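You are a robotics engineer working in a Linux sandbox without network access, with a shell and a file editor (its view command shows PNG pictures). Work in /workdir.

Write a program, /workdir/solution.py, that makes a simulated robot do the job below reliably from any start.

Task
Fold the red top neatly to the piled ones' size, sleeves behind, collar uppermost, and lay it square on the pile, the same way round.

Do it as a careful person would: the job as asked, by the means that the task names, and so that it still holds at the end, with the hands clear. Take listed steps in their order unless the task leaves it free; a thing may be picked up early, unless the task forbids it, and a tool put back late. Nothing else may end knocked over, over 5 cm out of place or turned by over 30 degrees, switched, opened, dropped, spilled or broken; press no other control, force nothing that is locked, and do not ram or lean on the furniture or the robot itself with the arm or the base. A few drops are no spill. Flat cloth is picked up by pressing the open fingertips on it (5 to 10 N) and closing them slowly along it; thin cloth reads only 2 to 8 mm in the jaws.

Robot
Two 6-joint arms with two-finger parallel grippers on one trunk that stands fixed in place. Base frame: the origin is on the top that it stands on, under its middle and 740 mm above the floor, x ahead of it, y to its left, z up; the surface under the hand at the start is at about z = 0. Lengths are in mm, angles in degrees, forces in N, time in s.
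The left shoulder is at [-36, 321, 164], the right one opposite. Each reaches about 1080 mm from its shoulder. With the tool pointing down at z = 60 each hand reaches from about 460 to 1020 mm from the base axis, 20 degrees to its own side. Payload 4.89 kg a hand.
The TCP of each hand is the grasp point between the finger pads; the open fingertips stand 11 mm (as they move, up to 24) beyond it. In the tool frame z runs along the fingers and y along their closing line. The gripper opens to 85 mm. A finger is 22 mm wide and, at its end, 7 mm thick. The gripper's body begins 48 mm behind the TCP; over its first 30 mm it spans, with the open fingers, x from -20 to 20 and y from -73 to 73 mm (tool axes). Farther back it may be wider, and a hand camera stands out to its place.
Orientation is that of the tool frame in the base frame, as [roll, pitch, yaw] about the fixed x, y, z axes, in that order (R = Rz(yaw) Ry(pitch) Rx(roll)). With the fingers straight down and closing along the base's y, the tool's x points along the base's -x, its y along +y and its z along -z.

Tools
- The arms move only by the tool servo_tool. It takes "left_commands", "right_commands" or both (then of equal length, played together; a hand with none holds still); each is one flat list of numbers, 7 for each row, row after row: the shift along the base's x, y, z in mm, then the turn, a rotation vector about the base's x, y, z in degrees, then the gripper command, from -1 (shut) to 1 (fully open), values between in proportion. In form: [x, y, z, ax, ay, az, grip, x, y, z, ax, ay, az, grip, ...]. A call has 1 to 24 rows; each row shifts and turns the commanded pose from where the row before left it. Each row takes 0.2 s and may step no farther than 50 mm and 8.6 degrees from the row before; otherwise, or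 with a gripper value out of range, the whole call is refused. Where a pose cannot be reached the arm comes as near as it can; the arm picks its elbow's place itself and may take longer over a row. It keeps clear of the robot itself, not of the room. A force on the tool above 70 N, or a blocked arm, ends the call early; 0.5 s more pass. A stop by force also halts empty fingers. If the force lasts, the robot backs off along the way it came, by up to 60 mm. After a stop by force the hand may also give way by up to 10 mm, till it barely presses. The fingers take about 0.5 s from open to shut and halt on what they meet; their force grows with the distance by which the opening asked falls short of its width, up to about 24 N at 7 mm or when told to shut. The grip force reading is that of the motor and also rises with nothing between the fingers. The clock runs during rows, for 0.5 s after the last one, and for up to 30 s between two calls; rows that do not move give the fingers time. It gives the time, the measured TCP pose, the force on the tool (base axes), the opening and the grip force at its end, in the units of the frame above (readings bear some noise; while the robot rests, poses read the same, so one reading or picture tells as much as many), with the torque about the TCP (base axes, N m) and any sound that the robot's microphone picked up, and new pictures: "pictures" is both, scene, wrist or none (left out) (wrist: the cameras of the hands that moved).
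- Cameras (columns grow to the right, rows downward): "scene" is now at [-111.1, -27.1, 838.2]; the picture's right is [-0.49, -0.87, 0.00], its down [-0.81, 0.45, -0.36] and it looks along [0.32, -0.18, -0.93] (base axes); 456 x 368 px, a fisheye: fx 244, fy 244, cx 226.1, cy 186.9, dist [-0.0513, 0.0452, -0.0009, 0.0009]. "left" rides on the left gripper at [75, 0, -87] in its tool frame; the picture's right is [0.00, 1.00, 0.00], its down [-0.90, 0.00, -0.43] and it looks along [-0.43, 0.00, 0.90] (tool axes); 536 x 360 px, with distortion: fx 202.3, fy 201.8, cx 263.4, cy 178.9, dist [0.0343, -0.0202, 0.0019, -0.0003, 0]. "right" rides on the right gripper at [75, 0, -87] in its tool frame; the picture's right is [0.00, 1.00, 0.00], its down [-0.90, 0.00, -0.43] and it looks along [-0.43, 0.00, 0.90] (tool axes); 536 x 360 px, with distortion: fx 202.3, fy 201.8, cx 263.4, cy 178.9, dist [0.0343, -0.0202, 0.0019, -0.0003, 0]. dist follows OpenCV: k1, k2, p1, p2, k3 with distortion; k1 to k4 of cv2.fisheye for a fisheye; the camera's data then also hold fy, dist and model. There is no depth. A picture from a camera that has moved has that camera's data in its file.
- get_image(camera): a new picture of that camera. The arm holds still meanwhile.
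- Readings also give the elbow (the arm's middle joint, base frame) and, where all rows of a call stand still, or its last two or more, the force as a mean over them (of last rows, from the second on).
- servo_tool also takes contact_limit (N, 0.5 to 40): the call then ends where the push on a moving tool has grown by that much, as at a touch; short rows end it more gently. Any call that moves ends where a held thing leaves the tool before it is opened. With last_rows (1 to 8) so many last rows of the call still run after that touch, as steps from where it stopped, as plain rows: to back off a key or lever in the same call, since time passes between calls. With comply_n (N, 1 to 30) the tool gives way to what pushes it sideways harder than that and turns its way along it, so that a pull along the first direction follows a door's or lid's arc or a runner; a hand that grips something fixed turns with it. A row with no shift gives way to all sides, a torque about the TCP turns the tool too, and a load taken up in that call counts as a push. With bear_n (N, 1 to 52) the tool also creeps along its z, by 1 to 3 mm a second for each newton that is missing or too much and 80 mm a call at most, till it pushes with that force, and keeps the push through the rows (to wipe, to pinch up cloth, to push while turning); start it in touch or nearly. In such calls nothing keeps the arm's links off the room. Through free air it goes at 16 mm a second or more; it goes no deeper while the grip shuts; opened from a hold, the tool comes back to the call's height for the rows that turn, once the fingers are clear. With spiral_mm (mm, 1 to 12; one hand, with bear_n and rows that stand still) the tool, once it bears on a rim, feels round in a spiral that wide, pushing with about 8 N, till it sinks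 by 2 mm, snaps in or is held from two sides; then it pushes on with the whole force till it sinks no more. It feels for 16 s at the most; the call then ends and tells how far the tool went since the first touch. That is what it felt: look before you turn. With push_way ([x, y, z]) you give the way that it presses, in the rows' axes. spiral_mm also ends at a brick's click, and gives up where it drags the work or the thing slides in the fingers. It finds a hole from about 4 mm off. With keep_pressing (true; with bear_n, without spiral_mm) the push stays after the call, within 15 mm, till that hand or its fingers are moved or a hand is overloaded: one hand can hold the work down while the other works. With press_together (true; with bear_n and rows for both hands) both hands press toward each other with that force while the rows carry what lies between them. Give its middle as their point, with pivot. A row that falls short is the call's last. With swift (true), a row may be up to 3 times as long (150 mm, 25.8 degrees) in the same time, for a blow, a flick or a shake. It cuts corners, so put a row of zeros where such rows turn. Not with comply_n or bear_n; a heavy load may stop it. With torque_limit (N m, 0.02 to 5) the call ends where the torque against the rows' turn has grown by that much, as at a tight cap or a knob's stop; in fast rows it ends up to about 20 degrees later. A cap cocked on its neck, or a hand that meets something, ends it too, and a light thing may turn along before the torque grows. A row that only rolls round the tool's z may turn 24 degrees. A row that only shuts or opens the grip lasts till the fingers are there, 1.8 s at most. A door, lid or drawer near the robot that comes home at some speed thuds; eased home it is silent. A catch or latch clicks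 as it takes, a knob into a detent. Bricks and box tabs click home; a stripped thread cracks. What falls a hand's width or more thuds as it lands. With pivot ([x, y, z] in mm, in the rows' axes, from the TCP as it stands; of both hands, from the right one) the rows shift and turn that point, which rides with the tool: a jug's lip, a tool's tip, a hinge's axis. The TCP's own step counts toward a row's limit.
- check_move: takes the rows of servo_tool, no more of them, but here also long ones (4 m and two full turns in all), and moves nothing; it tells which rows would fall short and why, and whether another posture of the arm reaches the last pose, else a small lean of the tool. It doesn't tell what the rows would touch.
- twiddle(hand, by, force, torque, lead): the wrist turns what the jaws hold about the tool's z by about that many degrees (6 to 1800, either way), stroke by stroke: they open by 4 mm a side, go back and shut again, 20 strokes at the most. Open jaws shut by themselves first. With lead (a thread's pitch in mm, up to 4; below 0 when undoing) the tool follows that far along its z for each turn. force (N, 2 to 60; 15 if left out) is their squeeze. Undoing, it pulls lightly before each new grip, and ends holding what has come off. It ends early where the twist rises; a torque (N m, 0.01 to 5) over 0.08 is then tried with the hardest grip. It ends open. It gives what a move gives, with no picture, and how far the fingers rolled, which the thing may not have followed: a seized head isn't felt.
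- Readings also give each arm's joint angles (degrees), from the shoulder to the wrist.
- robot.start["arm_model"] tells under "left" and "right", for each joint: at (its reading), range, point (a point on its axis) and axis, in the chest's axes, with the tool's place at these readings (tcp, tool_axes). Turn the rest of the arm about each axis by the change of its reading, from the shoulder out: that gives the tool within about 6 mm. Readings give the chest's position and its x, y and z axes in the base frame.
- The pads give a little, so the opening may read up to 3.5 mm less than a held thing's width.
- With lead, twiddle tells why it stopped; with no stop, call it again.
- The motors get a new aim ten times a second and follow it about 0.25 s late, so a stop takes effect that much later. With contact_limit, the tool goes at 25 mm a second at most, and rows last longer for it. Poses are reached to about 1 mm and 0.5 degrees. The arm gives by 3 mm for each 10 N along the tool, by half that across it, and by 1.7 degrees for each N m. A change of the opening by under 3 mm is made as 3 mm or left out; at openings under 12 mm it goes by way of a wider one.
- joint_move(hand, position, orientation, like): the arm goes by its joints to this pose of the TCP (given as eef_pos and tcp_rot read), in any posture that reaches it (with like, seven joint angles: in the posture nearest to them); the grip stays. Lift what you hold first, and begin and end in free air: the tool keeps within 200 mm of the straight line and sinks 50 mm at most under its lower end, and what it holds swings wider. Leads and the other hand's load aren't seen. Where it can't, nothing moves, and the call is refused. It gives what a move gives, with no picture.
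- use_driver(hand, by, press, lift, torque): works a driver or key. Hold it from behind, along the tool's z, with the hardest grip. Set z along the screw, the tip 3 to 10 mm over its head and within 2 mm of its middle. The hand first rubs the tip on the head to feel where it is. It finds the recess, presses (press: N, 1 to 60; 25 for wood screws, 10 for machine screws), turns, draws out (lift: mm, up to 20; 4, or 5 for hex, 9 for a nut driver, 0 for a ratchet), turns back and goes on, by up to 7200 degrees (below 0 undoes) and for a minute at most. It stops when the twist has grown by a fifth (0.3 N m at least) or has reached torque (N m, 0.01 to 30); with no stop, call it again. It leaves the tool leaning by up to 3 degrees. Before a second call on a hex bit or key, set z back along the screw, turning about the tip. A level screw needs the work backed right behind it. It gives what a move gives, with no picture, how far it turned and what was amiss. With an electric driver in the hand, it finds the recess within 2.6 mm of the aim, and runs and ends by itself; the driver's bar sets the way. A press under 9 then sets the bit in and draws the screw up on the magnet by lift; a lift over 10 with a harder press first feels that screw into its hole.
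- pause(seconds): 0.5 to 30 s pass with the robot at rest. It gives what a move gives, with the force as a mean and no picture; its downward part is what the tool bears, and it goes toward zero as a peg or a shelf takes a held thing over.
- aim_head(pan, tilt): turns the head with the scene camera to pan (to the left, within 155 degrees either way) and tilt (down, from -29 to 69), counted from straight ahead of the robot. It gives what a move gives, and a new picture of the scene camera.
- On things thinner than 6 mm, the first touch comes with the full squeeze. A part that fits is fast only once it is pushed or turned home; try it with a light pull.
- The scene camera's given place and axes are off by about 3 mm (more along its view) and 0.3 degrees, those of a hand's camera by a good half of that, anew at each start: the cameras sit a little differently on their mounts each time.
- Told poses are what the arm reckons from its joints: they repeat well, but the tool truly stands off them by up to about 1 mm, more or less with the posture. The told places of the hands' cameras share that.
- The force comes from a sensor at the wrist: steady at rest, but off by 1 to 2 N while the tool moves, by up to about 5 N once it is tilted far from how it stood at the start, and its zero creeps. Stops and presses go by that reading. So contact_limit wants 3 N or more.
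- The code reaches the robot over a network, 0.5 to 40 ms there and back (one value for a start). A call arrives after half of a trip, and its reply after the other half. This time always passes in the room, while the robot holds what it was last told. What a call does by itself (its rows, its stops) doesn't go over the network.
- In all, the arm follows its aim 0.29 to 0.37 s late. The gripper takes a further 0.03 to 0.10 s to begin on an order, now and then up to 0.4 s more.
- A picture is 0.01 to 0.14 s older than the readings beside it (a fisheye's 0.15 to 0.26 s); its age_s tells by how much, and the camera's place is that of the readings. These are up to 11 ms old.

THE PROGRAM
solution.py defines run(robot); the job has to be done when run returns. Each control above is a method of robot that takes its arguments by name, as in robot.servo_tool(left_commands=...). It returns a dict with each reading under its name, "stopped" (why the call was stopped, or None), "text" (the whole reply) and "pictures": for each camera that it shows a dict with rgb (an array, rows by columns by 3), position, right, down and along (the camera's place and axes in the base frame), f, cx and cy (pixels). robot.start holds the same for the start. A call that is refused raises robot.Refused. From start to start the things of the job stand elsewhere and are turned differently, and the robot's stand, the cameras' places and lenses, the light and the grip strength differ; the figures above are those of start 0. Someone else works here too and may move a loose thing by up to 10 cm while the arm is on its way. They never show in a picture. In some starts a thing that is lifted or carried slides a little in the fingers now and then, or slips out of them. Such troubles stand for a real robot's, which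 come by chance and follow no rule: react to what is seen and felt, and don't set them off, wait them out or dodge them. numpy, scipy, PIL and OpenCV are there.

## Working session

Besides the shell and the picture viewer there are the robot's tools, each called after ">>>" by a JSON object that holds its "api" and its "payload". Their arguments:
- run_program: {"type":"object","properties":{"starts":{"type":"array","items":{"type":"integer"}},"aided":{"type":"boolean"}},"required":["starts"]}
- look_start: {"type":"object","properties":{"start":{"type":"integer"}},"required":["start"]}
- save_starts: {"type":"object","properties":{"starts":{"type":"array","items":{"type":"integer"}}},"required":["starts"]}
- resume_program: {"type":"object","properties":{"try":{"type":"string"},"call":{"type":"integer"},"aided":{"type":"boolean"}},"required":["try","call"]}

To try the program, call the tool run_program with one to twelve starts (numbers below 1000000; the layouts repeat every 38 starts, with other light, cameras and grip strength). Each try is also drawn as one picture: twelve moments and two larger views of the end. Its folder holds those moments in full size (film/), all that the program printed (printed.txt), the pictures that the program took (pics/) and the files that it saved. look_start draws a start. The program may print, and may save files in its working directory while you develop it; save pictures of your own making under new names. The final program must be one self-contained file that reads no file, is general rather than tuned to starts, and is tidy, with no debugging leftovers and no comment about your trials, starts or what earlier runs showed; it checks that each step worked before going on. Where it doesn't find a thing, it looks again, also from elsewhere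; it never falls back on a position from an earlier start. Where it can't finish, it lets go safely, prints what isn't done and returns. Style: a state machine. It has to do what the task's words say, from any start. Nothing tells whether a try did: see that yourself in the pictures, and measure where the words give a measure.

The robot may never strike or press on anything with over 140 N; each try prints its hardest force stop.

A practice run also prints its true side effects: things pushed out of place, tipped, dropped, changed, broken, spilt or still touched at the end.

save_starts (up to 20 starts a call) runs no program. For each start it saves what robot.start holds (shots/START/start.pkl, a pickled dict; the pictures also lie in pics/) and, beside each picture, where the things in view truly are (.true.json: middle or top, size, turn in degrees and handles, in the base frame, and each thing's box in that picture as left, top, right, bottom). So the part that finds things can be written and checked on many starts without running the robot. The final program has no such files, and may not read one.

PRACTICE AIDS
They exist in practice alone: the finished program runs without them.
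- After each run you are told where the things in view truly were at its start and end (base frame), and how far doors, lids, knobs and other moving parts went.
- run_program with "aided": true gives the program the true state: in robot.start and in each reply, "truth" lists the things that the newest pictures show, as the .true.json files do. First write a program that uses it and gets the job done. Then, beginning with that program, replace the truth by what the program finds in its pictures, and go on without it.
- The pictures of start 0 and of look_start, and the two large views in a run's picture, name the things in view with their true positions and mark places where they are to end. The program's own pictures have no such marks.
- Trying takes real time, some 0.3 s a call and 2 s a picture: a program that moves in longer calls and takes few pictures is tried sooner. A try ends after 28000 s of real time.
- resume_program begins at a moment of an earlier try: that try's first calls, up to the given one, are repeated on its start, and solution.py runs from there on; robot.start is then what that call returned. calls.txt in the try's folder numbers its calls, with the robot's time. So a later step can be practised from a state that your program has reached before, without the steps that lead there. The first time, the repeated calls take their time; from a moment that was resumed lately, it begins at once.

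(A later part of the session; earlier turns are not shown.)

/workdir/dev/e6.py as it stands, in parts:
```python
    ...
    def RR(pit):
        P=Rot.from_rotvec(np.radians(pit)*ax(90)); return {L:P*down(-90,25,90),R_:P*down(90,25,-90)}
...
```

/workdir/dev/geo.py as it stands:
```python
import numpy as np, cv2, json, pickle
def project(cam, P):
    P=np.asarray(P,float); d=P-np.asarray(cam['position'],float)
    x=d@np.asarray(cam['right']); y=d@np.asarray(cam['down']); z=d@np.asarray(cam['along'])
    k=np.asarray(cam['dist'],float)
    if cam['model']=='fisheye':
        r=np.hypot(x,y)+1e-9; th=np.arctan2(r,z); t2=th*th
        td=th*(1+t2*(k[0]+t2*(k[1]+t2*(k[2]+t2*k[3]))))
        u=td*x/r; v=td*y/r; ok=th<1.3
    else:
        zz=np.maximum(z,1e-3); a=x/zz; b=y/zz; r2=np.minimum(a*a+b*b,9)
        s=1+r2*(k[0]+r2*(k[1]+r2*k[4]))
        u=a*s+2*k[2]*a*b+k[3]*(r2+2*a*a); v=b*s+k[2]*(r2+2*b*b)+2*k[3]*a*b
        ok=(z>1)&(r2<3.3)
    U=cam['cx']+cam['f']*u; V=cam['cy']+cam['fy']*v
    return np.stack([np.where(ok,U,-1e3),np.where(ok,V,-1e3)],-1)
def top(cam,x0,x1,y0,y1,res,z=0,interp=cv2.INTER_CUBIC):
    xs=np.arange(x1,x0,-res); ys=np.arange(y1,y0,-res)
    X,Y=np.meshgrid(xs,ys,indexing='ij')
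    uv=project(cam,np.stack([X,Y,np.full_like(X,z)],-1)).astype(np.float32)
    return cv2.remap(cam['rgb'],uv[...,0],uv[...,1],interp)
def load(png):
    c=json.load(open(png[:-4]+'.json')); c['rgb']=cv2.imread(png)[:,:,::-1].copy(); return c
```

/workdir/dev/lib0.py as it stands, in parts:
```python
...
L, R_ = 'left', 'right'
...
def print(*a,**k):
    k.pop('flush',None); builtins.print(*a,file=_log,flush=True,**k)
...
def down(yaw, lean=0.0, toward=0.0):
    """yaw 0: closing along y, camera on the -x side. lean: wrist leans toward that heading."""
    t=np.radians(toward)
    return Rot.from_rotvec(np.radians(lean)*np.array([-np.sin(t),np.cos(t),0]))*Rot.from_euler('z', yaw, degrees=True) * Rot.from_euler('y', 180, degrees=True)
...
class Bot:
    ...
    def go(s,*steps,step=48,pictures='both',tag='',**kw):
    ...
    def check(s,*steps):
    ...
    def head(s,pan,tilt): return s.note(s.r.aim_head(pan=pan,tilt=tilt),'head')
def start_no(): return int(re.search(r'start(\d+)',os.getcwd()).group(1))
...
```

View /workdir/dev/v.png

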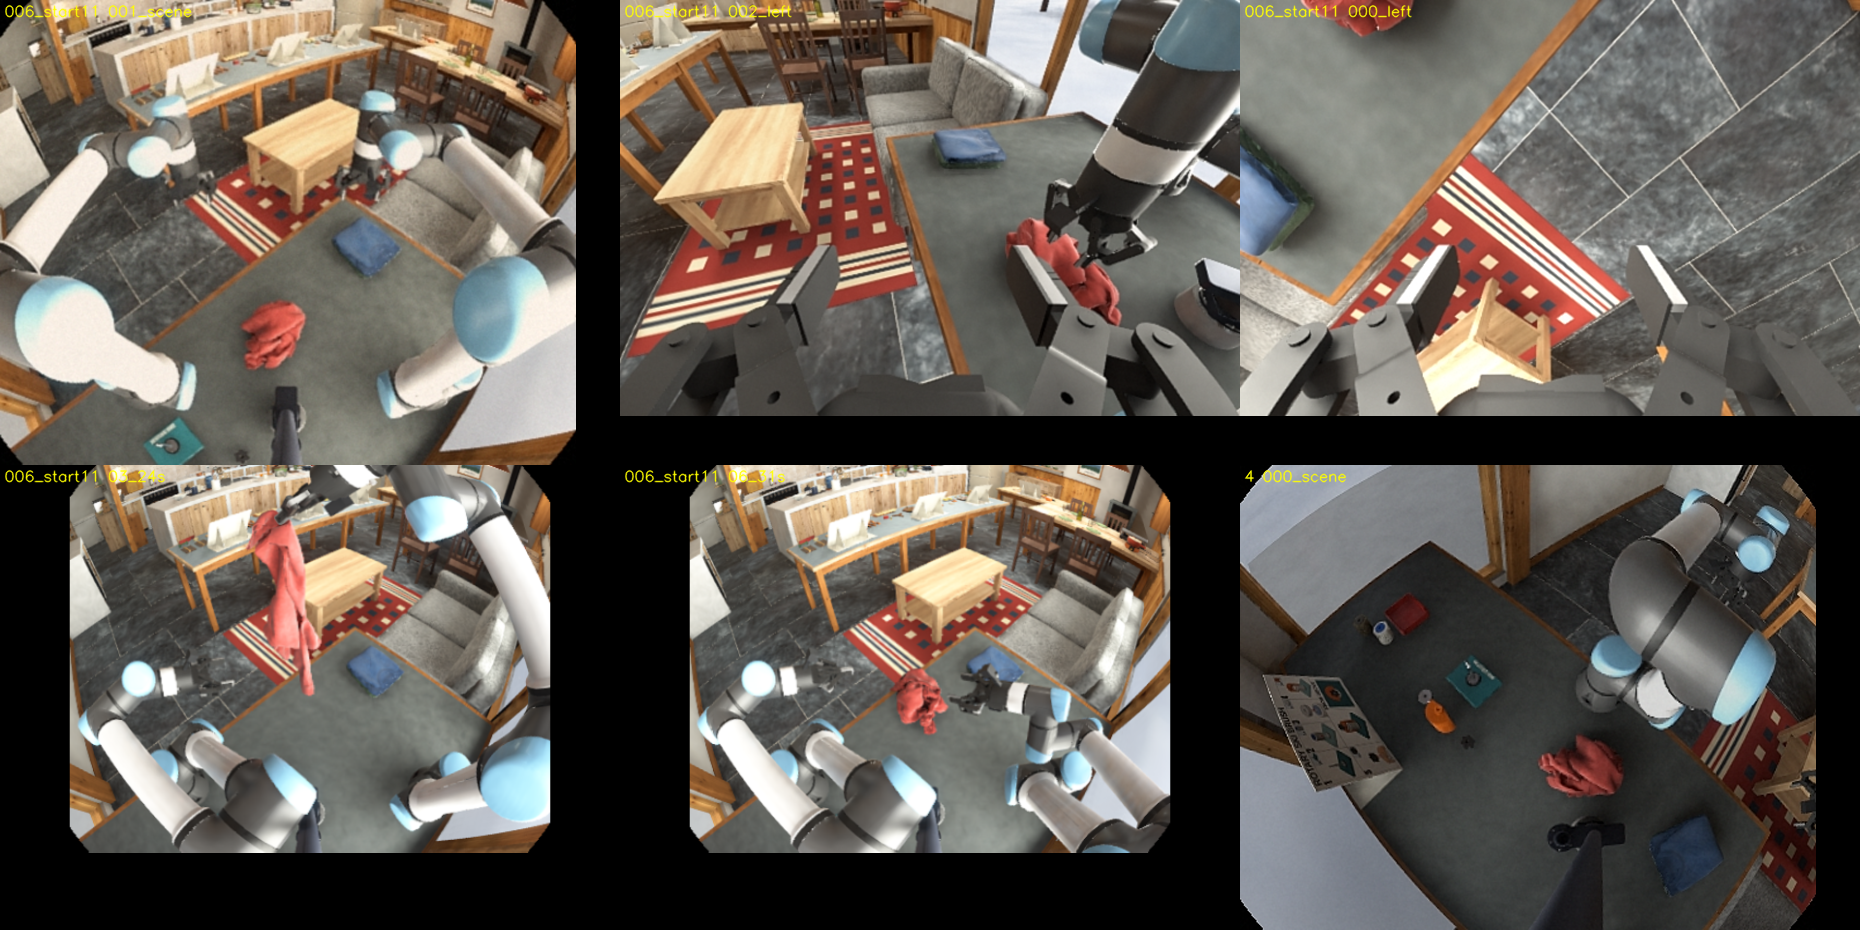

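```bash
cd /workdir; cat > dev/e7.py <<'E'
import pickle
def run(robot):
    b=Bot(robot); s=start_no(); rng=np.random.default_rng(s)
    h=L if s%2 else R_; o=R_ if h==L else L; sg=1 if h==L else -1
    b.go({h:((520,sg*250,350),down(0),45),o:((600,-sg*650,350) if o==L else (600,-600,350),down(0),85)},pictures=None)
    b.head(0,55)
    out=[]; t0=time.time()
    for i in range(700):
        mode=i%3
        if mode==0: p=np.array([rng.uniform(30,450),sg*rng.uniform(-50,450),rng.uniform(25,450)])
        elif mode==1: p=np.array([rng.uniform(30,400),sg*rng.uniform(-320,150),rng.uniform(25,450)])
        else: p=np.array([rng.uniform(100,600),sg*rng.uniform(-300,450),rng.uniform(25,900)])
        R=down(rng.uniform(-130,130),rng.uniform(0,65),rng.uniform(-180,180))
        r=b.check({h:(p,R,45)})
        out.append((h,p,R.as_matrix(),r['text']))
        if i<5: print(r)
    print(time.time()-t0, b.last)
    pickle.dump((out,{k:v for k,v in b.last.items() if k!='pictures'}),open('samples.pkl','wb'))
E
cat dev/lib0.py dev/e7.py > solution.py
```

```text
(no output)
```

>>> {"api": "run_program", "payload": {"starts": [3,7,9,13,12,14,16,18]}}

```text
start 3: the program ran to its end; ended at 9 s after 702 calls; force stops 0; side effects: none; picture: runs/012_start3/film.png
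truly, at the start (base frame, mm): red thermal top middle [220.0, -11.0, 27.0], its own corners (two of the hem, then the upper outer ends) [[277.0, -89.0, 2.0], [126.0, 83.0, 4.0], [205.0, 39.0, 1.0], [237.0, -17.0, 1.0]], the middle of its top edge [130.0, -13.0, 2.0], 16% lying open; folded blue thermal top middle [461.0, -234.0, 39.0], turned 108.0 degrees; folded green thermal top middle [464.0, -245.0, 13.0], turned 106.0 degrees
truly, at the end (base frame, mm): red thermal top middle [220.0, -11.0, 27.0], its own corners (two of the hem, then the upper outer ends) [[277.0, -89.0, 2.0], [126.0, 83.0, 4.0], [205.0, 39.0, 1.0], [237.0, -17.0, 1.0]], the middle of its top edge [130.0, -13.0, 2.0], 16% lying open

start 7: the program ran to its end; ended at 20 s after 702 calls; force stops 0; side effects: none; picture: runs/012_start7/film.png
truly, at the start (base frame, mm): red thermal top middle [258.0, -61.0, 27.0], its own corners (two of the hem, then the upper outer ends) [[333.0, -122.0, 2.0], [143.0, 7.0, 4.0], [231.0, -16.0, 1.0], [276.0, -62.0, 1.0]], the middle of its top edge [172.0, -85.0, 2.0], 16% lying open; folded blue thermal top middle [531.0, -181.0, 39.0], turned 151.0 degrees; folded green thermal top middle [556.0, -178.0, 13.0], turned 148.0 degrees
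truly, at the end (base frame, mm): red thermal top middle [258.0, -61.0, 27.0], its own corners (two of the hem, then the upper outer ends) [[333.0, -122.0, 2.0], [143.0, 7.0, 4.0], [231.0, -16.0, 1.0], [276.0, -62.0, 1.0]], the middle of its top edge [172.0, -85.0, 2.0], 16% lying open

start 9: the program ran to its end; ended at 11 s after 702 calls; force stops 0; side effects: none; picture: runs/012_start9/film.png
truly, at the start (base frame, mm): red thermal top middle [256.0, 2.0, 27.0], its own corners (two of the hem, then the upper outer ends) [[349.0, -23.0, 2.0], [123.0, 17.0, 4.0], [213.0, 32.0, 1.0], [273.0, 8.0, 1.0]], the middle of its top edge [187.0, -56.0, 2.0], 16% lying open; folded blue thermal top middle [547.0, -185.0, 39.0], turned 133.0 degrees; folded green thermal top middle [560.0, -190.0, 13.0], turned 130.0 degrees
truly, at the end (base frame, mm): red thermal top middle [256.0, 2.0, 27.0], its own corners (two of the hem, then the upper outer ends) [[349.0, -23.0, 2.0], [123.0, 17.0, 4.0], [213.0, 32.0, 1.0], [273.0, 8.0, 1.0]], the middle of its top edge [187.0, -56.0, 2.0], 16% lying open

start 13: the program ran to its end; ended at 20 s after 702 calls; force stops 0; side effects: none; picture: runs/012_start13/film.png
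truly, at the start (base frame, mm): red thermal top middle [254.0, 35.0, 27.0], its own corners (two of the hem, then the upper outer ends) [[309.0, -44.0, 2.0], [162.0, 133.0, 4.0], [240.0, 86.0, 1.0], [270.0, 29.0, 1.0]], the middle of its top edge [164.0, 36.0, 2.0], 16% lying open; folded blue thermal top middle [527.0, -185.0, 39.0], turned 125.0 degrees; folded green thermal top middle [536.0, -193.0, 13.0], turned 123.0 degrees
truly, at the end (base frame, mm): red thermal top middle [254.0, 35.0, 27.0], its own corners (two of the hem, then the upper outer ends) [[309.0, -44.0, 2.0], [162.0, 133.0, 4.0], [240.0, 86.0, 1.0], [270.0, 29.0, 1.0]], the middle of its top edge [164.0, 36.0, 2.0], 16% lying open

start 12: the program ran to its end; ended at 25 s after 702 calls; force stops 0; side effects: none; picture: runs/012_start12/film.png
truly, at the start (base frame, mm): red thermal top middle [243.0, 74.0, 27.0], its own corners (two of the hem, then the upper outer ends) [[322.0, 18.0, 2.0], [124.0, 135.0, 4.0], [213.0, 117.0, 1.0], [261.0, 74.0, 1.0]], the middle of its top edge [158.0, 45.0, 2.0], 16% lying open; folded blue thermal top middle [509.0, -202.0, 39.0], turned 121.0 degrees; folded green thermal top middle [516.0, -211.0, 13.0], turned 119.0 degrees
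truly, at the end (base frame, mm): red thermal top middle [243.0, 74.0, 27.0], its own corners (two of the hem, then the upper outer ends) [[322.0, 18.0, 2.0], [124.0, 135.0, 4.0], [213.0, 117.0, 1.0], [261.0, 74.0, 1.0]], the middle of its top edge [158.0, 45.0, 2.0], 16% lying open; folded blue thermal top middle [509.0, -202.0, 39.0], turned 121.0 degrees; folded green thermal top middle [516.0, -211.0, 13.0], turned 119.0 degrees

start 14: the program ran to its end; ended at 7 s after 702 calls; force stops 0; side effects: none; picture: runs/012_start14/film.png
truly, at the start (base frame, mm): red thermal top middle [182.0, -59.0, 27.0], its own corners (two of the hem, then the upper outer ends) [[235.0, -140.0, 2.0], [94.0, 41.0, 4.0], [170.0, -8.0, 1.0], [199.0, -66.0, 1.0]], the middle of its top edge [92.0, -55.0, 2.0], 16% lying open; folded blue thermal top middle [433.0, -285.0, 39.0], turned 138.0 degrees; folded green thermal top middle [452.0, -285.0, 13.0], turned 135.0 degrees
truly, at the end (base frame, mm): red thermal top middle [182.0, -59.0, 27.0], its own corners (two of the hem, then the upper outer ends) [[235.0, -140.0, 2.0], [94.0, 41.0, 4.0], [170.0, -8.0, 1.0], [199.0, -66.0, 1.0]], the middle of its top edge [92.0, -55.0, 2.0], 16% lying open; folded blue thermal top middle [433.0, -285.0, 39.0], turned 138.0 degrees; folded green thermal top middle [452.0, -285.0, 13.0], turned 135.0 degrees

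start 16: the program ran to its end; ended at 22 s after 702 calls; force stops 0; side effects: none; picture: runs/012_start16/film.png
truly, at the start (base frame, mm): red thermal top middle [289.0, 29.0, 27.0], its own corners (two of the hem, then the upper outer ends) [[384.0, 13.0, 2.0], [155.0, 32.0, 4.0], [243.0, 55.0, 1.0], [305.0, 36.0, 1.0]], the middle of its top edge [225.0, -35.0, 2.0], 16% lying open; folded blue thermal top middle [482.0, -193.0, 39.0], turned 141.0 degrees; folded green thermal top middle [504.0, -191.0, 13.0], turned 138.0 degrees
truly, at the end (base frame, mm): red thermal top middle [289.0, 29.0, 27.0], its own corners (two of the hem, then the upper outer ends) [[384.0, 13.0, 2.0], [155.0, 32.0, 4.0], [243.0, 55.0, 1.0], [305.0, 36.0, 1.0]], the middle of its top edge [225.0, -35.0, 2.0], 16% lying open; folded blue thermal top middle [482.0, -193.0, 39.0], turned 141.0 degrees; folded green thermal top middle [504.0, -191.0, 13.0], turned 138.0 degrees

start 18: the program ran to its end; ended at 31 s after 702 calls; force stops 0; side effects: none; picture: runs/012_start18/film.png
truly, at the start (base frame, mm): red thermal top middle [246.0, 35.0, 27.0], its own corners (two of the hem, then the upper outer ends) [[297.0, -46.0, 2.0], [159.0, 137.0, 4.0], [235.0, 87.0, 1.0], [262.0, 28.0, 1.0]], the middle of its top edge [156.0, 41.0, 2.0], 16% lying open; folded blue thermal top middle [549.0, -204.0, 39.0], turned 168.0 degrees; folded green thermal top middle [569.0, -203.0, 13.0], turned 166.0 degrees
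truly, at the end (base frame, mm): red thermal top middle [246.0, 35.0, 27.0], its own corners (two of the hem, then the upper outer ends) [[297.0, -46.0, 2.0], [159.0, 137.0, 4.0], [235.0, 87.0, 1.0], [262.0, 28.0, 1.0]], the middle of its top edge [156.0, 41.0, 2.0], 16% lying open; folded blue thermal top middle [549.0, -204.0, 39.0], turned 168.0 degrees; folded green thermal top middle [569.0, -203.0, 13.0], turned 166.0 degrees
```

```bash
cd /workdir; ls runs | tail -3; cut -c1-600 runs/012_start3/log.txt | head -8; python3 - <<'E'
import pickle,glob,re,collections
c=collections.Counter()
for f in glob.glob('runs/012*/samples.pkl'):
    for h,p,R,t in pickle.load(open(f,'rb'))[0]: c[re.sub(r'-?[\d.]+','N',t)[:330]]+=1
for k,v in c.most_common(25): print(v,k)
E
```

```text
012_start3
012_start7
012_start9
#1  real 3 t=2.5 ([520.3, 250.8, 349.9], [0.0, -1.3, -0.4], 45.2, 'j1', 4.2) ([599.7, -600.4, 350.6], [0.2, 0.1, 0.1], 85.0, 'j1', -32.2) []
#2 head real 6 t=3.7 ([520.3, 250.8, 349.8], [-0.4, -1.2, -0.5], 45.2, 'j1', 4.2) ([599.7, -599.8, 350.6], [0.3, 0.2, 0.4], 85.0, 'j1', -32.0) []
{'stopped': None, 'text': 'every row is in reach', 'every row is in reach': '', 'pictures': {}}
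{'stopped': None, 'text': 'every row is in reach', 'every row is in reach': '', 'pictures': {}}
{'stopped': None, 'text': 'every row is in reach', 'every row is in reach': '', 'pictures': {}}
{'stopped': None, 'text': 'every row is in reach', 'every row is in reach': '', 'pictures': {}}
{'stopped': None, 'text': 'every row is in reach', 'every row is in reach': '', 'pictures': {}}
154.8557014465332 {'stopped': None, 'text': 'time_s: 3.7\nleft_eef_pos: [520.3, 250.8, 349.8]\nleft_tcp_rot: [-179.8, 0.1, -180.0]\nleft_wrist_force: [-0.4, -1.2, -0.5]\nleft_ft_torque: [0.16, -0.06, -0.02]\nleft_width: 45.2\nleft_grip_force: 0.2\nleft_joint angles: [4.2, -2.9, 0.0, 92.4, 89.7, 89.9, 4.2]\nleft_elbow: [38.0, 415.2, 588.9]\nright_eef_pos: [599.7, -599.8, 350.6]\nright_tcp_rot: [180.0, 0.0, -180.0]\nright_wrist_force: [0.3, 0.2, 0.4]\nright_ft_torque: [-0.02, 0.03, 0.0]\nright_width: 85.0\nright_grip_force: 0.0\nright_joint angles: [-32.0, 8.3, 0.0, 80.5, 88.8, 90.0, -32.0]\nrig
3857 every row is in reach
237 right hand would fall short: row N (row N: joint N at its end (N is at the shoulder); short by N mm and N degrees; no clear posture reaches the last pose from here)
201 left hand would fall short: row N (row N: joint N at its end (N is at the shoulder); short by N mm and N degrees; no clear posture reaches the last pose from here)
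157 right hand would fall short: row N (row N: the arm would meet the robot's body; short by N mm and N degrees; no clear posture reaches the last pose from here; it does with the tool turned by [N, N, N] degrees about the base axes)
149 left hand would fall short: row N (row N: the arm would meet the robot's body; short by N mm and N degrees; no clear posture reaches the last pose from here; it does with the tool turned by [N, N, N] degrees about the base axes)
132 left hand would fall short: row N (row N: the arm would meet the other arm; short by N mm and N degrees; no clear posture reaches the last pose from here)
108 right hand would fall short: row N (row N: the arm would meet the other arm; short by N mm and N degrees; no clear posture reaches the last pose from here)
100 right hand would fall short: row N (row N: the arm would meet the other arm; short by N mm and N degrees; no clear posture reaches the last pose from here; it does with the tool turned by [N, N, N] degrees about the base axes)
99 right hand would fall short: row N (row N: joint N at its end (N is at the shoulder); short by N mm and N degrees; no clear posture reaches the last pose from here; it does with the tool turned by [N, N, N] degrees about the base axes)
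84 left hand would fall short: row N (row N: the arm would meet the other arm; short by N mm and N degrees; no clear posture reaches the last pose from here; it does with the tool turned by [N, N, N] degrees about the base axes)
83 left hand would fall short: row N (row N: joint N at its end (N is at the shoulder); short by N mm and N degrees; no clear posture reaches the last pose from here; it does with the tool turned by [N, N, N] degrees about the base axes)
78 right hand would fall short: row N (row N: the arm would meet the robot's body; short by N mm and N degrees; no clear posture reaches the last pose from here)
75 left hand would fall short: row N (row N: the arm would meet the robot's body; short by N mm and N degrees; no clear posture reaches the last pose from here)
55 left hand would fall short: row N (row N: joint N at its end (N is at the shoulder); short by N mm and N degrees; another posture of the arm reaches the last pose)
38 right hand would fall short: row N (row N: joint N at its end (N is at the shoulder); short by N mm and N degrees; another posture of the arm reaches the last pose)
35 left hand would fall short: row N (row N: the arm can't take that pose from this posture; short by N mm and N degrees; no clear posture reaches the last pose from here; it does with the tool turned by [N, N, N] degrees about the base axes)
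33 right hand would fall short: row N (row N: the arm can't take that pose from this posture; short by N mm and N degrees; no clear posture reaches the last pose from here; it does with the tool turned by [N, N, N] degrees about the base axes)
26 left hand would fall short: row N (row N: the arm would meet the robot's body; short by N mm and N degrees; another posture of the arm reaches the last pose)
21 right hand would fall short: row N (row N: the arm would meet the robot's body; short by N mm and N degrees; another posture of the arm reaches the last pose)
7 right hand would fall short: row N (row N: the arm can't take that pose from this posture; short by N mm and N degrees; another posture of the arm reaches the last pose)
6 right hand would fall short: row N (row N: the arm can't take that pose from this posture; short by N mm and N degrees; no clear posture reaches the last pose from here)
4 left hand would fall short: row N (row N: the arm can't take that pose from this posture; short by N mm and N degrees; another posture of the arm reaches the last pose)
4 left hand would fall short: row N (row N: the arm can't take that pose from this posture; short by N mm and N degrees; no clear posture reaches the last pose from here)
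2 right hand would fall short: row N (row N: the arm would meet the other arm; short by N mm and N degrees; another posture of the arm reaches the last pose)
2 left hand would fall short: row N (row N: joint N, N at its end (N is at the shoulder); short by N mm and N degrees; no clear posture reaches the last pose from here; it does with the tool turned by [N, N, N] degrees about the base axes)
```

```bash
cd /workdir; cat > dev/kin.py <<'E'
import numpy as np
Z=np.array([0,0,1.])
def dot(a,b): return (a*b).sum(-1,keepdims=True)
def ik(s,p,M):
    F=np.array([1.,s,1]); p=p*F; z=M[...,2]*F; x=M[...,0]*F
    B=np.array([60,420,163.8]); W=p-242*z; d=W-B
    r=np.hypot(d[...,:1],d[...,1:2])
    j1=-np.arctan2(d[...,1:2],d[...,:1])-np.arcsin(np.clip(134/r,-1,1))
    h=np.concatenate([np.cos(j1),-np.sin(j1),0*j1],-1); m=np.concatenate([np.sin(j1),np.cos(j1),0*j1],-1)
    a=np.cross(z,m); sn=np.linalg.norm(a,axis=-1,keepdims=True); a=a/(sn+1e-9)
    Q=W-100*a-B; qh,qz=dot(Q,h),Q[...,2:]; D=np.hypot(qh,qz)
    j3=np.arccos(np.clip((D**2-425**2-392**2)/(2*425*392),-1,1))
    j2=np.arctan2(qh,qz)-np.arctan2(392*np.sin(j3),425+392*np.cos(j3))
    E=B+425*(np.sin(j2)*h+np.cos(j2)*Z)
    j4=np.arctan2(a[...,2:],dot(a,h))+j2+j3
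    j5=np.arctan2(sn,dot(z,m))
    j6=np.arctan2(-dot(np.cross(-a,x),z),dot(-a,x))
    P=dict(B=B+0*p,S=B-138*m,E1=E-138*m,E2=E-7*m,Q=W-100*a+127*m,V=W-100*a,W=W,p=p,z=z,x=x,m=m,a=a)
    return np.degrees(np.concatenate([j1,j2,j3,j4,j5,j6],-1)),P,r[...,0],D[...,0]
def seg(a,b,c,d):
    u,v,w=b-a,d-c,a-c
    A,Bq,C,Dq,E=dot(u,u),dot(u,v),dot(v,v),dot(u,w),dot(v,w)
    s=np.clip((Bq*E-C*Dq)/(A*C-Bq*Bq+1e-6),0,1); t=np.clip((Bq*s+E)/(C+1e-9),0,1); s=np.clip((Bq*t-Dq)/(A+1e-9),0,1)
    return np.linalg.norm(w+s*u-t*v,axis=-1)
E
cat > dev/fit.py <<'E'
import sys; sys.path.insert(0,'dev')
from kin import *
import pickle,glob,re
from scipy.spatial.transform import Rotation as Rot
D=[]
for f in glob.glob('runs/012*/samples.pkl'):
    o,last=pickle.load(open(f,'rb'))
    for h,p,R,t in o:
        k='ok' if 'every' in t else 'body' if 'body' in t else 'other' if 'other arm' in t else 'joint'+re.search(r'joint (\d)',t).group(1) if 'joint' in t else 'pose'
        sh=float(re.search(r'short by ([\d.]+)',t).group(1)) if k!='ok' else 0
        D.append((1 if h=='left' else -1,p,R,k,sh))
for h,s in (('left',1),('right',-1)):
    print(ik(s,np.array(last[h+'_eef_pos']),Rot.from_euler('xyz',last[h+'_tcp_rot'],degrees=True).as_matrix())[0].round(1),last[h+'_joint angles'])
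S=np.array([d[0] for d in D]); K=np.array([d[3] for d in D]); SH=np.array([d[4] for d in D])
res=[ik(d[0],d[1],d[2]) for d in D]
J=np.array([r[0] for r in res]); P={k:np.array([r[1][k] for r in res]) for k in res[0][1]}; RR=np.array([r[2] for r in res])
if __name__=='__main__':
    import collections; print(collections.Counter(K))
    for k in sorted(set(K)): print(k,np.percentile(J[K==k],[0,5,50,95,100],axis=0).round(0).T.tolist(),np.percentile(RR[K==k],[0,50,100]).round(0))
E
python3 dev/fit.py
```

```text
[-36.2  10.8  77.6  88.5  90.  -36.2] [-36.2, 10.9, 0.0, 77.6, 88.4, 90.0, -36.3]
[ 4.3 -2.8 92.2 89.4 90.2  4.3] [4.3, -2.7, 0.0, 92.2, 89.4, 89.8, 4.3]
Counter({np.str_('ok'): 3857, np.str_('joint3'): 597, np.str_('body'): 506, np.str_('other'): 427, np.str_('joint6'): 119, np.str_('pose'): 94})
body [[-264.0, -164.0, -8.0, 92.0, 101.0], [-205.0, -111.0, -53.0, 31.0, 167.0], [0.0, 98.0, 147.0, 171.0, 180.0], [-24.0, 15.0, 75.0, 216.0, 398.0], [25.0, 37.0, 83.0, 136.0, 154.0], [-179.0, -161.0, 9.0, 158.0, 179.0]] [ 13. 175. 681.]
joint3 [[-113.0, -17.0, 41.0, 70.0, 89.0], [-17.0, 10.0, 35.0, 63.0, 84.0], [0.0, 0.0, 0.0, 0.0, 25.0], [-43.0, -20.0, 17.0, 59.0, 93.0], [26.0, 52.0, 89.0, 125.0, 151.0], [-179.0, -97.0, 26.0, 156.0, 178.0]] [  59.  649. 1073.]
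joint6 [[-148.0, 37.0, 67.0, 87.0, 101.0], [-61.0, -39.0, 10.0, 43.0, 67.0], [0.0, 31.0, 95.0, 135.0, 158.0], [-41.0, 30.0, 84.0, 145.0, 199.0], [31.0, 38.0, 75.0, 111.0, 135.0], [-180.0, -179.0, -165.0, 179.0, 180.0]] [118. 542. 867.]
ok [[-144.0, -25.0, 38.0, 74.0, 111.0], [-86.0, -42.0, -1.0, 37.0, 81.0], [0.0, 42.0, 107.0, 146.0, 160.0], [-41.0, 34.0, 91.0, 164.0, 254.0], [26.0, 49.0, 90.0, 133.0, 154.0], [-177.0, -95.0, 32.0, 153.0, 177.0]] [131. 439. 899.]
other [[51.0, 57.0, 69.0, 86.0, 93.0], [8.0, 19.0, 37.0, 63.0, 81.0], [0.0, 0.0, 61.0, 99.0, 122.0], [4.0, 20.0, 79.0, 152.0, 222.0], [26.0, 41.0, 85.0, 124.0, 148.0], [-180.0, -163.0, 65.0, 168.0, 180.0]] [461. 723. 928.]
pose [[-257.0, -210.0, -10.0, 104.0, 127.0], [-107.0, -92.0, -63.0, -7.0, 27.0], [0.0, 0.0, 118.0, 160.0, 169.0], [-49.0, -16.0, 52.0, 117.0, 176.0], [30.0, 39.0, 83.0, 132.0, 145.0], [-178.0, -135.0, -1.0, 162.0, 180.0]] [ 22. 105. 466.]
```

```bash
cd /workdir; cat > dev/fit2.py <<'E'
import sys; sys.path.insert(0,'dev')
from fit import *
p,z,x,m,a=P['p'],P['z'],P['x'],P['m'],P['a']; y=np.cross(z,x); O=0*p
C=dict(fing=(p+20*z,p-50*z),grip=(p-60*z,p-150*z),w3=(p-150*z,P['W']+30*z*-1),cam=(p-87*z+75*x,p-95*z+75*x),w2=(P['W'],P['V']),w1=(P['V'],P['Q']),
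 fore=(P['Q'],P['E2']),elb=(P['E1'],P['E2']),up=(P['S'],P['E1']),sh=(P['B'],P['S']),base=(P['B'],P['B']*[1,1,0]),
 pole=(O,O+[0,0,800]),head=(O+[0,0,850],O+[0,0,900]),bar=(O+[-50,0,90],O+[80,0,90]))
ok=K=='ok'; bad=(K=='body')|(K=='other')
pairs=[(i,j) for i in ('fing','grip','w3','cam','w2','w1') for j in ('up','sh','base','pole','head','bar')]+[(i,j) for i in('fore','elb','up') for j in ('pole','head')]+[(i,'fore') for i in ('fing','grip','w3','cam')]
T={};DD={}
for i,j in pairs:
    d=seg(*C[i],*C[j]); DD[i,j]=d; T[i,j]=np.percentile(d[ok],0.05)
left=bad&(RR>140)&(J[:,2]>1)
print(left.sum())
for it in range(14):
    k=max(pairs,key=lambda k:(left&(DD[k]<T[k])).sum()); n=(left&(DD[k]<T[k]))
    print(k,round(T[k]),np.sort(DD[k][ok])[:8].round(),n.sum(),(K[n]=='other').sum()); left&=~n
print(left.sum(),(K[left]=='other').sum())
print(np.c_[J[left].round(),P['E1'][left].round(),P['W'][left].round(),SH[left],K[left]=='other'][:40].astype(int))
o=(K=='other')&(SH<15); print(np.c_[P['E1'][o],P['E2'][o],P['Q'][o],P['p'][o]].round().astype(int)[:25])
E
python3 dev/fit2.py
```

```text
[-36.2  10.8  77.6  88.5  90.  -36.2] [-36.2, 10.9, 0.0, 77.6, 88.4, 90.0, -36.3]
[ 4.3 -2.8 92.2 89.4 90.2  4.3] [4.3, -2.7, 0.0, 92.2, 89.4, 89.8, 4.3]
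709
('grip', 'sh') 143 [137. 140. 143. 144. 148. 150. 151. 152.] 122 0
('w2', 'up') 138 [137. 137. 139. 140. 140. 142. 143. 143.] 77 0
('elb', 'pole') 68 [54. 62. 69. 76. 77. 84. 96. 96.] 26 20
('grip', 'pole') 22 [ 1. 19. 22. 23. 28. 33. 34. 34.] 16 0
('w2', 'bar') 84 [ 65.  69.  85.  86.  92.  98. 110. 112.] 8 3
('grip', 'bar') 42 [30. 41. 42. 43. 46. 49. 50. 51.] 6 0
('fing', 'sh') 100 [ 87.  99. 101. 102. 103. 108. 114. 115.] 4 0
('cam', 'pole') 9 [ 3.  8.  9. 11. 14. 16. 16. 17.] 4 0
('elb', 'head') 360 [360. 360. 360. 360. 360. 360. 360. 360.] 4 4
('cam', 'up') 111 [107. 110. 111. 112. 117. 117. 118. 119.] 3 0
('w1', 'pole') 9 [ 4.  9.  9. 17. 18. 20. 20. 21.] 3 0
('grip', 'fore') 104 [ 87.  98. 105. 106. 108. 114. 115. 115.] 3 0
('fing', 'bar') 21 [10. 11. 22. 22. 34. 35. 36. 37.] 2 0
('w2', 'pole') 4 [1. 3. 4. 4. 5. 5. 5. 9.] 2 0
429 355
[[  66   40   76  122   82  -31   46  114  489  235 -298  328   54    1]
 [  67   31   54   84   90  -50   20  162  526  215 -288  558   85    1]
 [  64    7  151  215  110   71  -41  312  586   53  132  307   21    0]
 [  96  -12  112   89   40   85  -68  519  580 -115   38  491   46    0]
 [  62   30   45   51  107  -26   39  165  530  262 -248  590   27    1]
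 [-216  -60  116   32   46 -160  279  746  376  -57  501  555  227    0]
 [  54   14  110   70  125  137   11  254  576  239  -51  272    5    0]
 [  73   30   53   85   72  -23   -7  174  531  143 -292  577  105    1]
 [  72   32   44   77   93  100   -3  166  526  149 -289  629  105    1]
 [  68   48   16   19   96 -167   51   75  448  213 -316  548  145    1]
 [  66   18   95  113  100  153  -12  245  568  182 -174  416   28    1]
 [  59   42   20   64  107  -35   90  105  479  327 -276  662   68    1]
 [  62   31   44   73   88  -24   43  161  528  275 -258  624   27    1]
 [  64   11   97  161  121   81  -29  287  581  163 -101  539   61    1]
 [  89   -8  112  124   62   33  -79  474  585  -67    1  519   31    0]
 [  61   42   43   75   77   34   78  105  480  321 -320  495   36    1]
 [  60   50   26   51   66   90  104   67  435  342 -340  484   17    1]
 [  76   33   97  149   90  -36  -16  160  519   86 -221  298  137    1]
 [  64   35   75  114   97 -168   45  140  512  256 -278  386   75    1]
 [  87   33  110  174   56 -162  -64  181  520  -42 -142  260   96    0]
 [  63   21   96  136  120  160    5  222  561  207 -172  414   94    1]
 [  63   32   43   85   95  -33   40  157  525  260 -264  648   77    1]
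 [  60   34   65   97   86  137   57  147  517  302 -275  458   10    1]
 [  66   44   74   91   99  140   51   95  471  228 -303  242  133    1]
 [  61   30   54   71   94  161   42  167  531  282 -258  549   28    1]
 [  58   41   22   64   96  -44   88  112  486  326 -268  668   20    1]
 [  54   53    4   20  123   19  150   66  421  397 -261  572   15    1]
 [  69   43   74   95   83  108   37  100  474  201 -311  260  106    1]
 [  66   68   18   48   75  115   91    5  326  283 -424  292   86    1]
 [  57   -7  147   89   69   59  -82  385  586   93  124  208   17    0]
 [  56  -37  159  151   74  -18 -197  554  504   41  209  341    7    0]
 [  65   28   46   57   75   -9   19  181  539  221 -245  621   20    1]
 [  80   40   88   71   63   48  -29  128  490   38 -229  166   80    1]
 [  68   43   51   54   85 -175   41  100  475  222 -332  387   84    1]
 [  85  -10  126   85   55  156  -84  480  583  -41   45  357   27    0]
 [  83   36   97  128   44   -3  -47  154  507    3 -227  228   55    1]
 [  62   41   74   56  126   95   71  109  485  269 -248  236   94    1]
 [  59   25   76  115  115 -179   33  197  550  285 -214  506   39    1]
 [  83    8  121  138   70   13  -70  347  585  -19  -54  356   29    0]
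 [  69   51   34   62   74  -11   50   63  432  227 -386  425  136    1]]
[[  57  147  517  171  212  517  363 -125  460  313 -262  216]
 [  65  137  509  178  203  509  363 -116  375  303 -269  134]
 [ -22  202  545  104  237  545  196  -89  348  261 -139  165]
 [  95   55  419  211  115  419  391 -231  453  272 -233  197]
 [   2  258  576  111  330  576  319   17  686  173 -139  442]
 [  12  204  552  129  262  552  296  -78  656  186  -88  398]
 [  66  120  494  181  182  494  366 -161  536  254  -61  330]
 [ -47  283  575   80  315  575  177  -63  540  136 -244  342]
 [  82  102  477  196  166  477  377 -153  338  213 -141   92]
 [  11  215  558  127  276  558  251   36  273  251 -239  177]
 [ -16  261  574  102  319  574  251   16  374  229 -257  260]
 [  73   80  453  191  138  453  364 -214  448  298 -174  209]
 [  66  129  502  180  193  502  372 -146  545  270 -176  286]
 [  35  151  520  154  208  520  308 -116  361   96 -130  121]
 [  51  154  523  165  218  523  356 -124  509  396 -102  311]
 [  33  228  567  137  308  567  364   11  450  205 -227  252]
 [  31  170  533  148  229  533  300  -71  332  270 -233  108]
 [  29  239  571  131  321  571  310   98  303  233 -235  241]
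 [  15  225  563  128  292  563  315  -26  431  158 -175  188]
 [  -6  195  544  117  239  544  190   34  218  196 -181   67]
 [  57  116  491  175  174  491  320 -117  710  220 -166  449]
 [ -36  239  561   91  272  561  184  -88  438  264 -244  329]]
```

```bash
cd /workdir; cat > dev/fit3.py <<'E'
import sys; sys.path.insert(0,'dev')
from fit import *
def caps(P):
    p,z,x=P['p'],P['z'],P['x']
    return dict(fing=(p+15*z,p-50*z),grip=(p-60*z,p-130*z),w3=(p-170*z,P['W']),cam=(p-87*z+75*x,p-95*z+75*x),w2=(P['W'],P['V']),w1=(P['V'],P['Q']),
 fore=(P['Q'],P['E2']),elb=(P['E1'],P['E2']),up=(P['S'],P['E1']),sh=(P['B'],P['S']),base=(P['B'],P['B']*[1,1,0]))
C=caps(P); O=0*P['p']
Rd=np.diag([-1.,1,-1])
oth={s:ik(-s,np.array([600,-600. if s==1 else -650,350]) if s==1 else np.array([600,650.,350]),Rd)[1] for s in (1,-1)}
PO={k:np.array([oth[s][k]*[1,-1,1] for s in S]) for k in P}; CO=caps(PO)
ok=K=='ok'; bad=(K=='other')
def greedy(DD,left,n=10):
    T={k:np.percentile(d[ok],0.06) for k,d in DD.items()}; print(left.sum())
    for it in range(n):
        k=max(DD,key=lambda k:(left&(DD[k]<T[k])).sum()); m=(left&(DD[k]<T[k]))
        if not m.any(): break
        print(k,round(T[k]),np.sort(DD[k][ok])[:8].round(),m.sum()); left=left&~m
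    print('left',left.sum()); return left
greedy({(i,j):seg(*C[i],*CO[j]) for i in C for j in CO},bad)
DD={(i,j):seg(*C[i],*C[j]) for i in ('fing','grip','w3','cam','w2','w1') for j in ('up','sh','base')}
DD.update({(i,'fore'):seg(*C[i],*C['fore']) for i in ('fing','grip','cam')})
left=greedy(DD,(K=='body')&(RR>140)&(J[:,2]>1))
print(np.c_[J[left].round(),P['W'][left].round(),P['p'][left].round(),SH[left]][:45].astype(int))
for zz in (0,100,200,300,500,700,800,900):
    print(zz,[int(min(seg(*C[i],O+[x0,0,zz],O+[x0,0,zz+1])[ok].min() for i in('grip','w3','w2','w1','fore'))) for x0 in range(-200,101,25)])
E
python3 dev/fit3.py; python3 - <<'E'
import pickle,numpy as np
for s in (1,2,4,5,9):
    d=pickle.load(open(f'/workdir/shots/{s}/start.pkl','rb')); print(d['head pan, tilt'],np.round(d['pictures']['scene']['position']))
E
```

```text
[-36.2  10.8  77.6  88.5  90.  -36.2] [-36.2, 10.9, 0.0, 77.6, 88.4, 90.0, -36.3]
[ 4.3 -2.8 92.2 89.4 90.2  4.3] [4.3, -2.7, 0.0, 92.2, 89.4, 89.8, 4.3]
427
('grip', 'up') 112 [102. 106. 111. 114. 117. 118. 120. 122.] 275
('w2', 'up') 107 [ 97. 102. 107. 108. 109. 112. 112. 116.] 48
('cam', 'up') 93 [ 90.  91.  92.  94. 100. 100. 100. 104.] 33
('w2', 'elb') 144 [135. 140. 144. 144. 149. 154. 155. 155.] 21
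('fing', 'sh') 129 [125. 128. 128. 129. 130. 134. 134. 135.] 11
('grip', 'elb') 159 [151. 155. 157. 163. 163. 164. 166. 171.] 8
('fore', 'up') 169 [155. 156. 161. 186. 188. 190. 191. 197.] 8
('grip', 'sh') 140 [135. 139. 140. 140. 140. 146. 147. 148.] 3
('w3', 'sh') 141 [130. 133. 137. 150. 152. 155. 155. 156.] 2
('cam', 'elb') 148 [145. 145. 146. 150. 157. 158. 161. 162.] 2
left 16
327
('grip', 'sh') 143 [137. 140. 143. 144. 148. 150. 151. 152.] 123
('w2', 'up') 139 [137. 137. 139. 140. 140. 142. 143. 143.] 79
('cam', 'up') 111 [107. 110. 111. 112. 117. 117. 118. 119.] 3
('grip', 'fore') 105 [ 87.  98. 105. 106. 108. 114. 115. 115.] 3
('fing', 'sh') 103 [ 91. 103. 103. 104. 104. 108. 116. 117.] 2
('grip', 'base') 153 [143. 144. 149. 162. 165. 171. 176. 177.] 2
('w3', 'up') 171 [137. 165. 171. 171. 173. 173. 176. 180.] 1
left 114
[[  64    7  151  215  110   71   53  132  307   65  -76  184   21]
 [  96  -12  112   89   40   85 -115   38  491   72   49  337   46]
 [  80   40  128  188   29  -31    5  -48  142  221  -53   31   61]
 [-216  -60  116   32   46 -160  -57  501  555   98  403  396  227]
 [  54   14  110   70  125  137  239  -51  272   32   -1  157    5]
 [  89   -8  112  124   62   33  -67    1  519   47  -69  318   31]
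 [  56   12  127  117  116   52  199  -20  247   65  -14   45   12]
 [  87   33  110  174   56 -162  -42 -142  260   98 -238   88   96]
 [  85  -10  126   85   55  156  -41   45  357   87  161  188   27]
 [  83    8  121  138   70   13  -19  -54  356   69  -82  133   29]
 [  92    4  111   89   52   38  -88  -50  385   65   25  213   64]
 [  84   17  131  180   39  169  -29   -7  294  167  -69  165   39]
 [-201  -39  109   21   50  167 -143  487  550   43  389  429  273]
 [  82   24  126  162   50  -43  -11  -61  236  148  -81   55   57]
 [  81   29  111   97   48  108    7 -126  165  150   19   35   37]
 [  89   -1  107   81   52  -24  -68  -40  438   81   44  267   36]
 [  83    4  119  115   62    6  -17  -51  363   94   -9  152   17]
 [  97   13  137  128   36 -166 -122   55  204   80   80   73   43]
 [ -42  -55  136   99  100  -46  250  411  502  333  431  276    4]
 [  93   24  113  110   47  138 -105 -101  220   65  -31   62  131]
 [  62    7  147  166  108  114   90   72  251   44   -3   26   50]
 [  86    4   97   93   70   13  -35 -104  499   47  -67  275    4]
 [  89   31  106  149   48  171  -63 -166  263  101 -200   87  112]
 [  80   11  126  162   64   29    5  -34  335  127 -104  138   10]
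 [  83   13  120  177   77  118  -17  -47  380   59 -201  209   28]
 [  85  -10  117  125   57    6  -38   12  496   98  -37  302    9]
 [  96   40  105  141   31 -176 -136 -159  162   72 -172   39  188]
 [  88   10  119  101   34  130  -62  -52  287  136   18  167   79]
 [  73  -67  156  135   50  159  -47  314  409  142  234  281  150]
 [  88   -6  106  142   61  -31  -57    2  587   64 -135  429   11]
 [-157  -52  127   33   51 -175    5  589  457   62  400  317  246]
 [  87    4  154  159   27   75  -59  136  227  157  145  118    5]
 [ -70  -58  129   52  126 -131  222  472  486  335  362  302   38]
 [  94   32  107  116   43 -167 -110 -148  188   70  -94   35  158]
 [ -54  -58  127   73   91  -54  229  425  536  242  438  295   29]
 [  93   27  105  105   47   23 -100 -145  229   69  -71   72  119]
 [  89   39   85   75   43 -163  -68 -242  202  109 -117   94  127]
 [  92    2  122  137   50  142  -85  -13  396   68  -60  215   65]
 [  90   13   79   75   53   42  -76 -160  544   69 -108  357   16]
 [  86    5  125  136   66   56  -43  -23  348   56  -40  127   54]
 [  91   -5  121   87   53 -170  -79   19  371   67  109  200   58]
 [  87   27  112  148   45   40  -44 -134  264  128 -152   94   89]
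 [  76   -3  111   94   76   81   39  -47  448   81   20  219    4]
 [  60   -5  150  183  117  160   77  121  325   47  -48  154    6]
 [  89   17  110   99   57  -30  -68 -108  285   61  -11  105   71]]
0 [255, 242, 229, 217, 197, 177, 159, 143, 130, 119, 108, 99, 87]
100 [176, 164, 152, 142, 133, 125, 119, 104, 88, 64, 41, 21, 22]
200 [104, 89, 79, 74, 72, 74, 80, 73, 51, 27, 5, 21, 17]
300 [101, 85, 75, 72, 77, 89, 68, 46, 29, 7, 7, 6, 6]
500 [158, 140, 116, 92, 70, 51, 31, 18, 6, 10, 8, 1, 1]
700 [163, 139, 115, 92, 70, 50, 37, 38, 29, 13, 10, 11, 8]
800 [188, 163, 138, 114, 89, 66, 44, 27, 22, 7, 16, 18, 7]
900 [204, 181, 159, 138, 119, 102, 88, 81, 65, 43, 23, 17, 30]
[-20.4, 58.6] [-96. -24. 849.]
[0.3, 67.6] [-103.    0.  839.]
[89.4, 68.8] [-160.   56.  838.]
[2.6, 45.6] [-79.   4. 866.]
[-36.8, 68.8] [-115.  -34.  838.]
```

```bash
mkdir -p /workdir/src; cd /workdir; cat > dev/col.py <<'E'
import sys; sys.path.insert(0,'dev')
from geo import *
import pickle
np.set_printoptions(precision=2,suppress=True,linewidth=200)
def ch(v): v=v.astype(float)+4; return np.array([np.log(v[0]/v[1]),np.log(v[2]/v[1]),v[1]])
for s in list(range(0,38,3))+[4,21]:
    d=pickle.load(open(f'shots/{s}/start.pkl','rb')); c=d['pictures']['scene']
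    th={t['name']:t for t in json.load(open(f'shots/{s}/pics/000_scene.true.json'))['things']}
    def at(P,r=2):
        u,v=project(c,P).round().astype(int); 
        if u<r or v<r or v>=c['rgb'].shape[0]: return np.zeros(3)
        return ch(np.median(c['rgb'][v-r:v+r+1,u-r:u+r+1].reshape(-1,3),0))
    tb=at([60,-150,0] if s not in(0,21) else [500,0,0],4); o=[tb]
    for P in (th['red thermal top']['centre'],th['folded blue thermal top']['centre'],[500,400,0],[-400,-600,0]): o.append(at(P)-[tb[0],tb[1],0])
    ts=np.linspace(480,680,100); v=[at([t/2+60,t/2-60,0],0) for t in ts]; i=np.argmin([q[1] for q in v])
    print(s,*o,round(ts[i]),v[i]-[tb[0],tb[1],0])
E
python3 dev/col.py
```

```text
0 [-0.04 -0.04 82.  ] [ 0.82 -0.06 88.  ] [-0.25  0.33 99.  ] [ 0.  0. 93.] [ 0.08  0.01 41.  ] 678 [-0.01  0.01 95.  ]
3 [-0.02 -0.04 93.  ] [ 0.88 -0.05 69.  ] [-0.25  0.34 93.  ] [-0.01  0.04 73.  ] [  0.    0.1 159. ] 553 [ 0.41 -0.38 66.  ]
6 [ -0.14   0.04 143.  ] [ 0.91 -0.05 87.  ] [ -0.23   0.31 128.  ] [-0.01  0.06 85.  ] [ 0.14 -0.04  0.  ] 627 [  0.41  -0.32 103.  ]
9 [ -0.11  -0.02 122.  ] [ 0.88 -0.06 85.  ] [ -0.27   0.35 114.  ] [ 0.03  0.06 76.  ] [  0.01   0.1  209.  ] 638 [ 0.39 -0.32 92.  ]
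12 [ -0.11   0.08 110.  ] [ 0.83 -0.06 89.  ] [ -0.26   0.31 104.  ] [ 0.    0.05 81.  ] [  0.     0.07 177.  ] 629 [ 0.39 -0.33 95.  ]
15 [ -0.03  -0.07 122.  ] [ 0.88 -0.05 83.  ] [ -0.25   0.33 115.  ] [-0.03  0.09 98.  ] [0.03 0.07 0.  ] 551 [ 0.4  -0.31 92.  ]
18 [ -0.01  -0.06 126.  ] [ 0.85 -0.06 99.  ] [ -0.25   0.31 133.  ] [ 0.01  0.05 98.  ] [0.01 0.06 0.  ] 625 [  0.39  -0.32 117.  ]
21 [ -0.05  -0.05 121.  ] [  0.82  -0.05 110.  ] [ -0.25   0.31 131.  ] [  0.01   0.01 134.  ] [ 0.02  0.03 60.  ] 674 [ -0.01  -0.01 141.  ]
24 [ -0.08  -0.01 160.  ] [ 0.88 -0.05 95.  ] [ -0.23   0.29 158.  ] [  0.     0.06 111.  ] [0.08 0.01 0.  ] 627 [  0.37  -0.31 132.  ]
27 [ -0.07  -0.05 123.  ] [ 0.87 -0.05 85.  ] [ -0.27   0.33 123.  ] [-0.01  0.04 85.  ] [0.07 0.05 0.  ] 625 [ 0.39 -0.32 96.  ]
30 [-0.06 -0.01 80.  ] [ 0.87 -0.07 76.  ] [-0.25  0.32 82.  ] [-0.    0.02 92.  ] [ -0.     0.08 210.  ] 627 [ 0.39 -0.39 73.  ]
33 [ -0.1    0.01 132.  ] [ 0.87 -0.04 84.  ] [ -0.25   0.33 111.  ] [ 0.    0.04 82.  ] [ 0.1  -0.01  0.  ] 561 [ 0.42 -0.36 90.  ]
36 [ -0.08  -0.01 123.  ] [ 0.87 -0.04 79.  ] [ -0.25   0.3  128.  ] [  0.07   0.   234.  ] [0.08 0.01 0.  ] 559 [ 0.38 -0.3  99.  ]
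4 [-0.02 -0.02 54.  ] [ 0.91 -0.07 47.  ] [-0.31  0.31 53.  ] [ -0.01   0.02 126.  ] [0.02 0.02 0.  ] 557 [ 0.48 -0.59 44.  ]
21 [ -0.05  -0.05 121.  ] [  0.82  -0.05 110.  ] [ -0.25   0.31 131.  ] [  0.01   0.01 134.  ] [ 0.02  0.03 60.  ] 674 [ -0.01  -0.01 141.  ]
```

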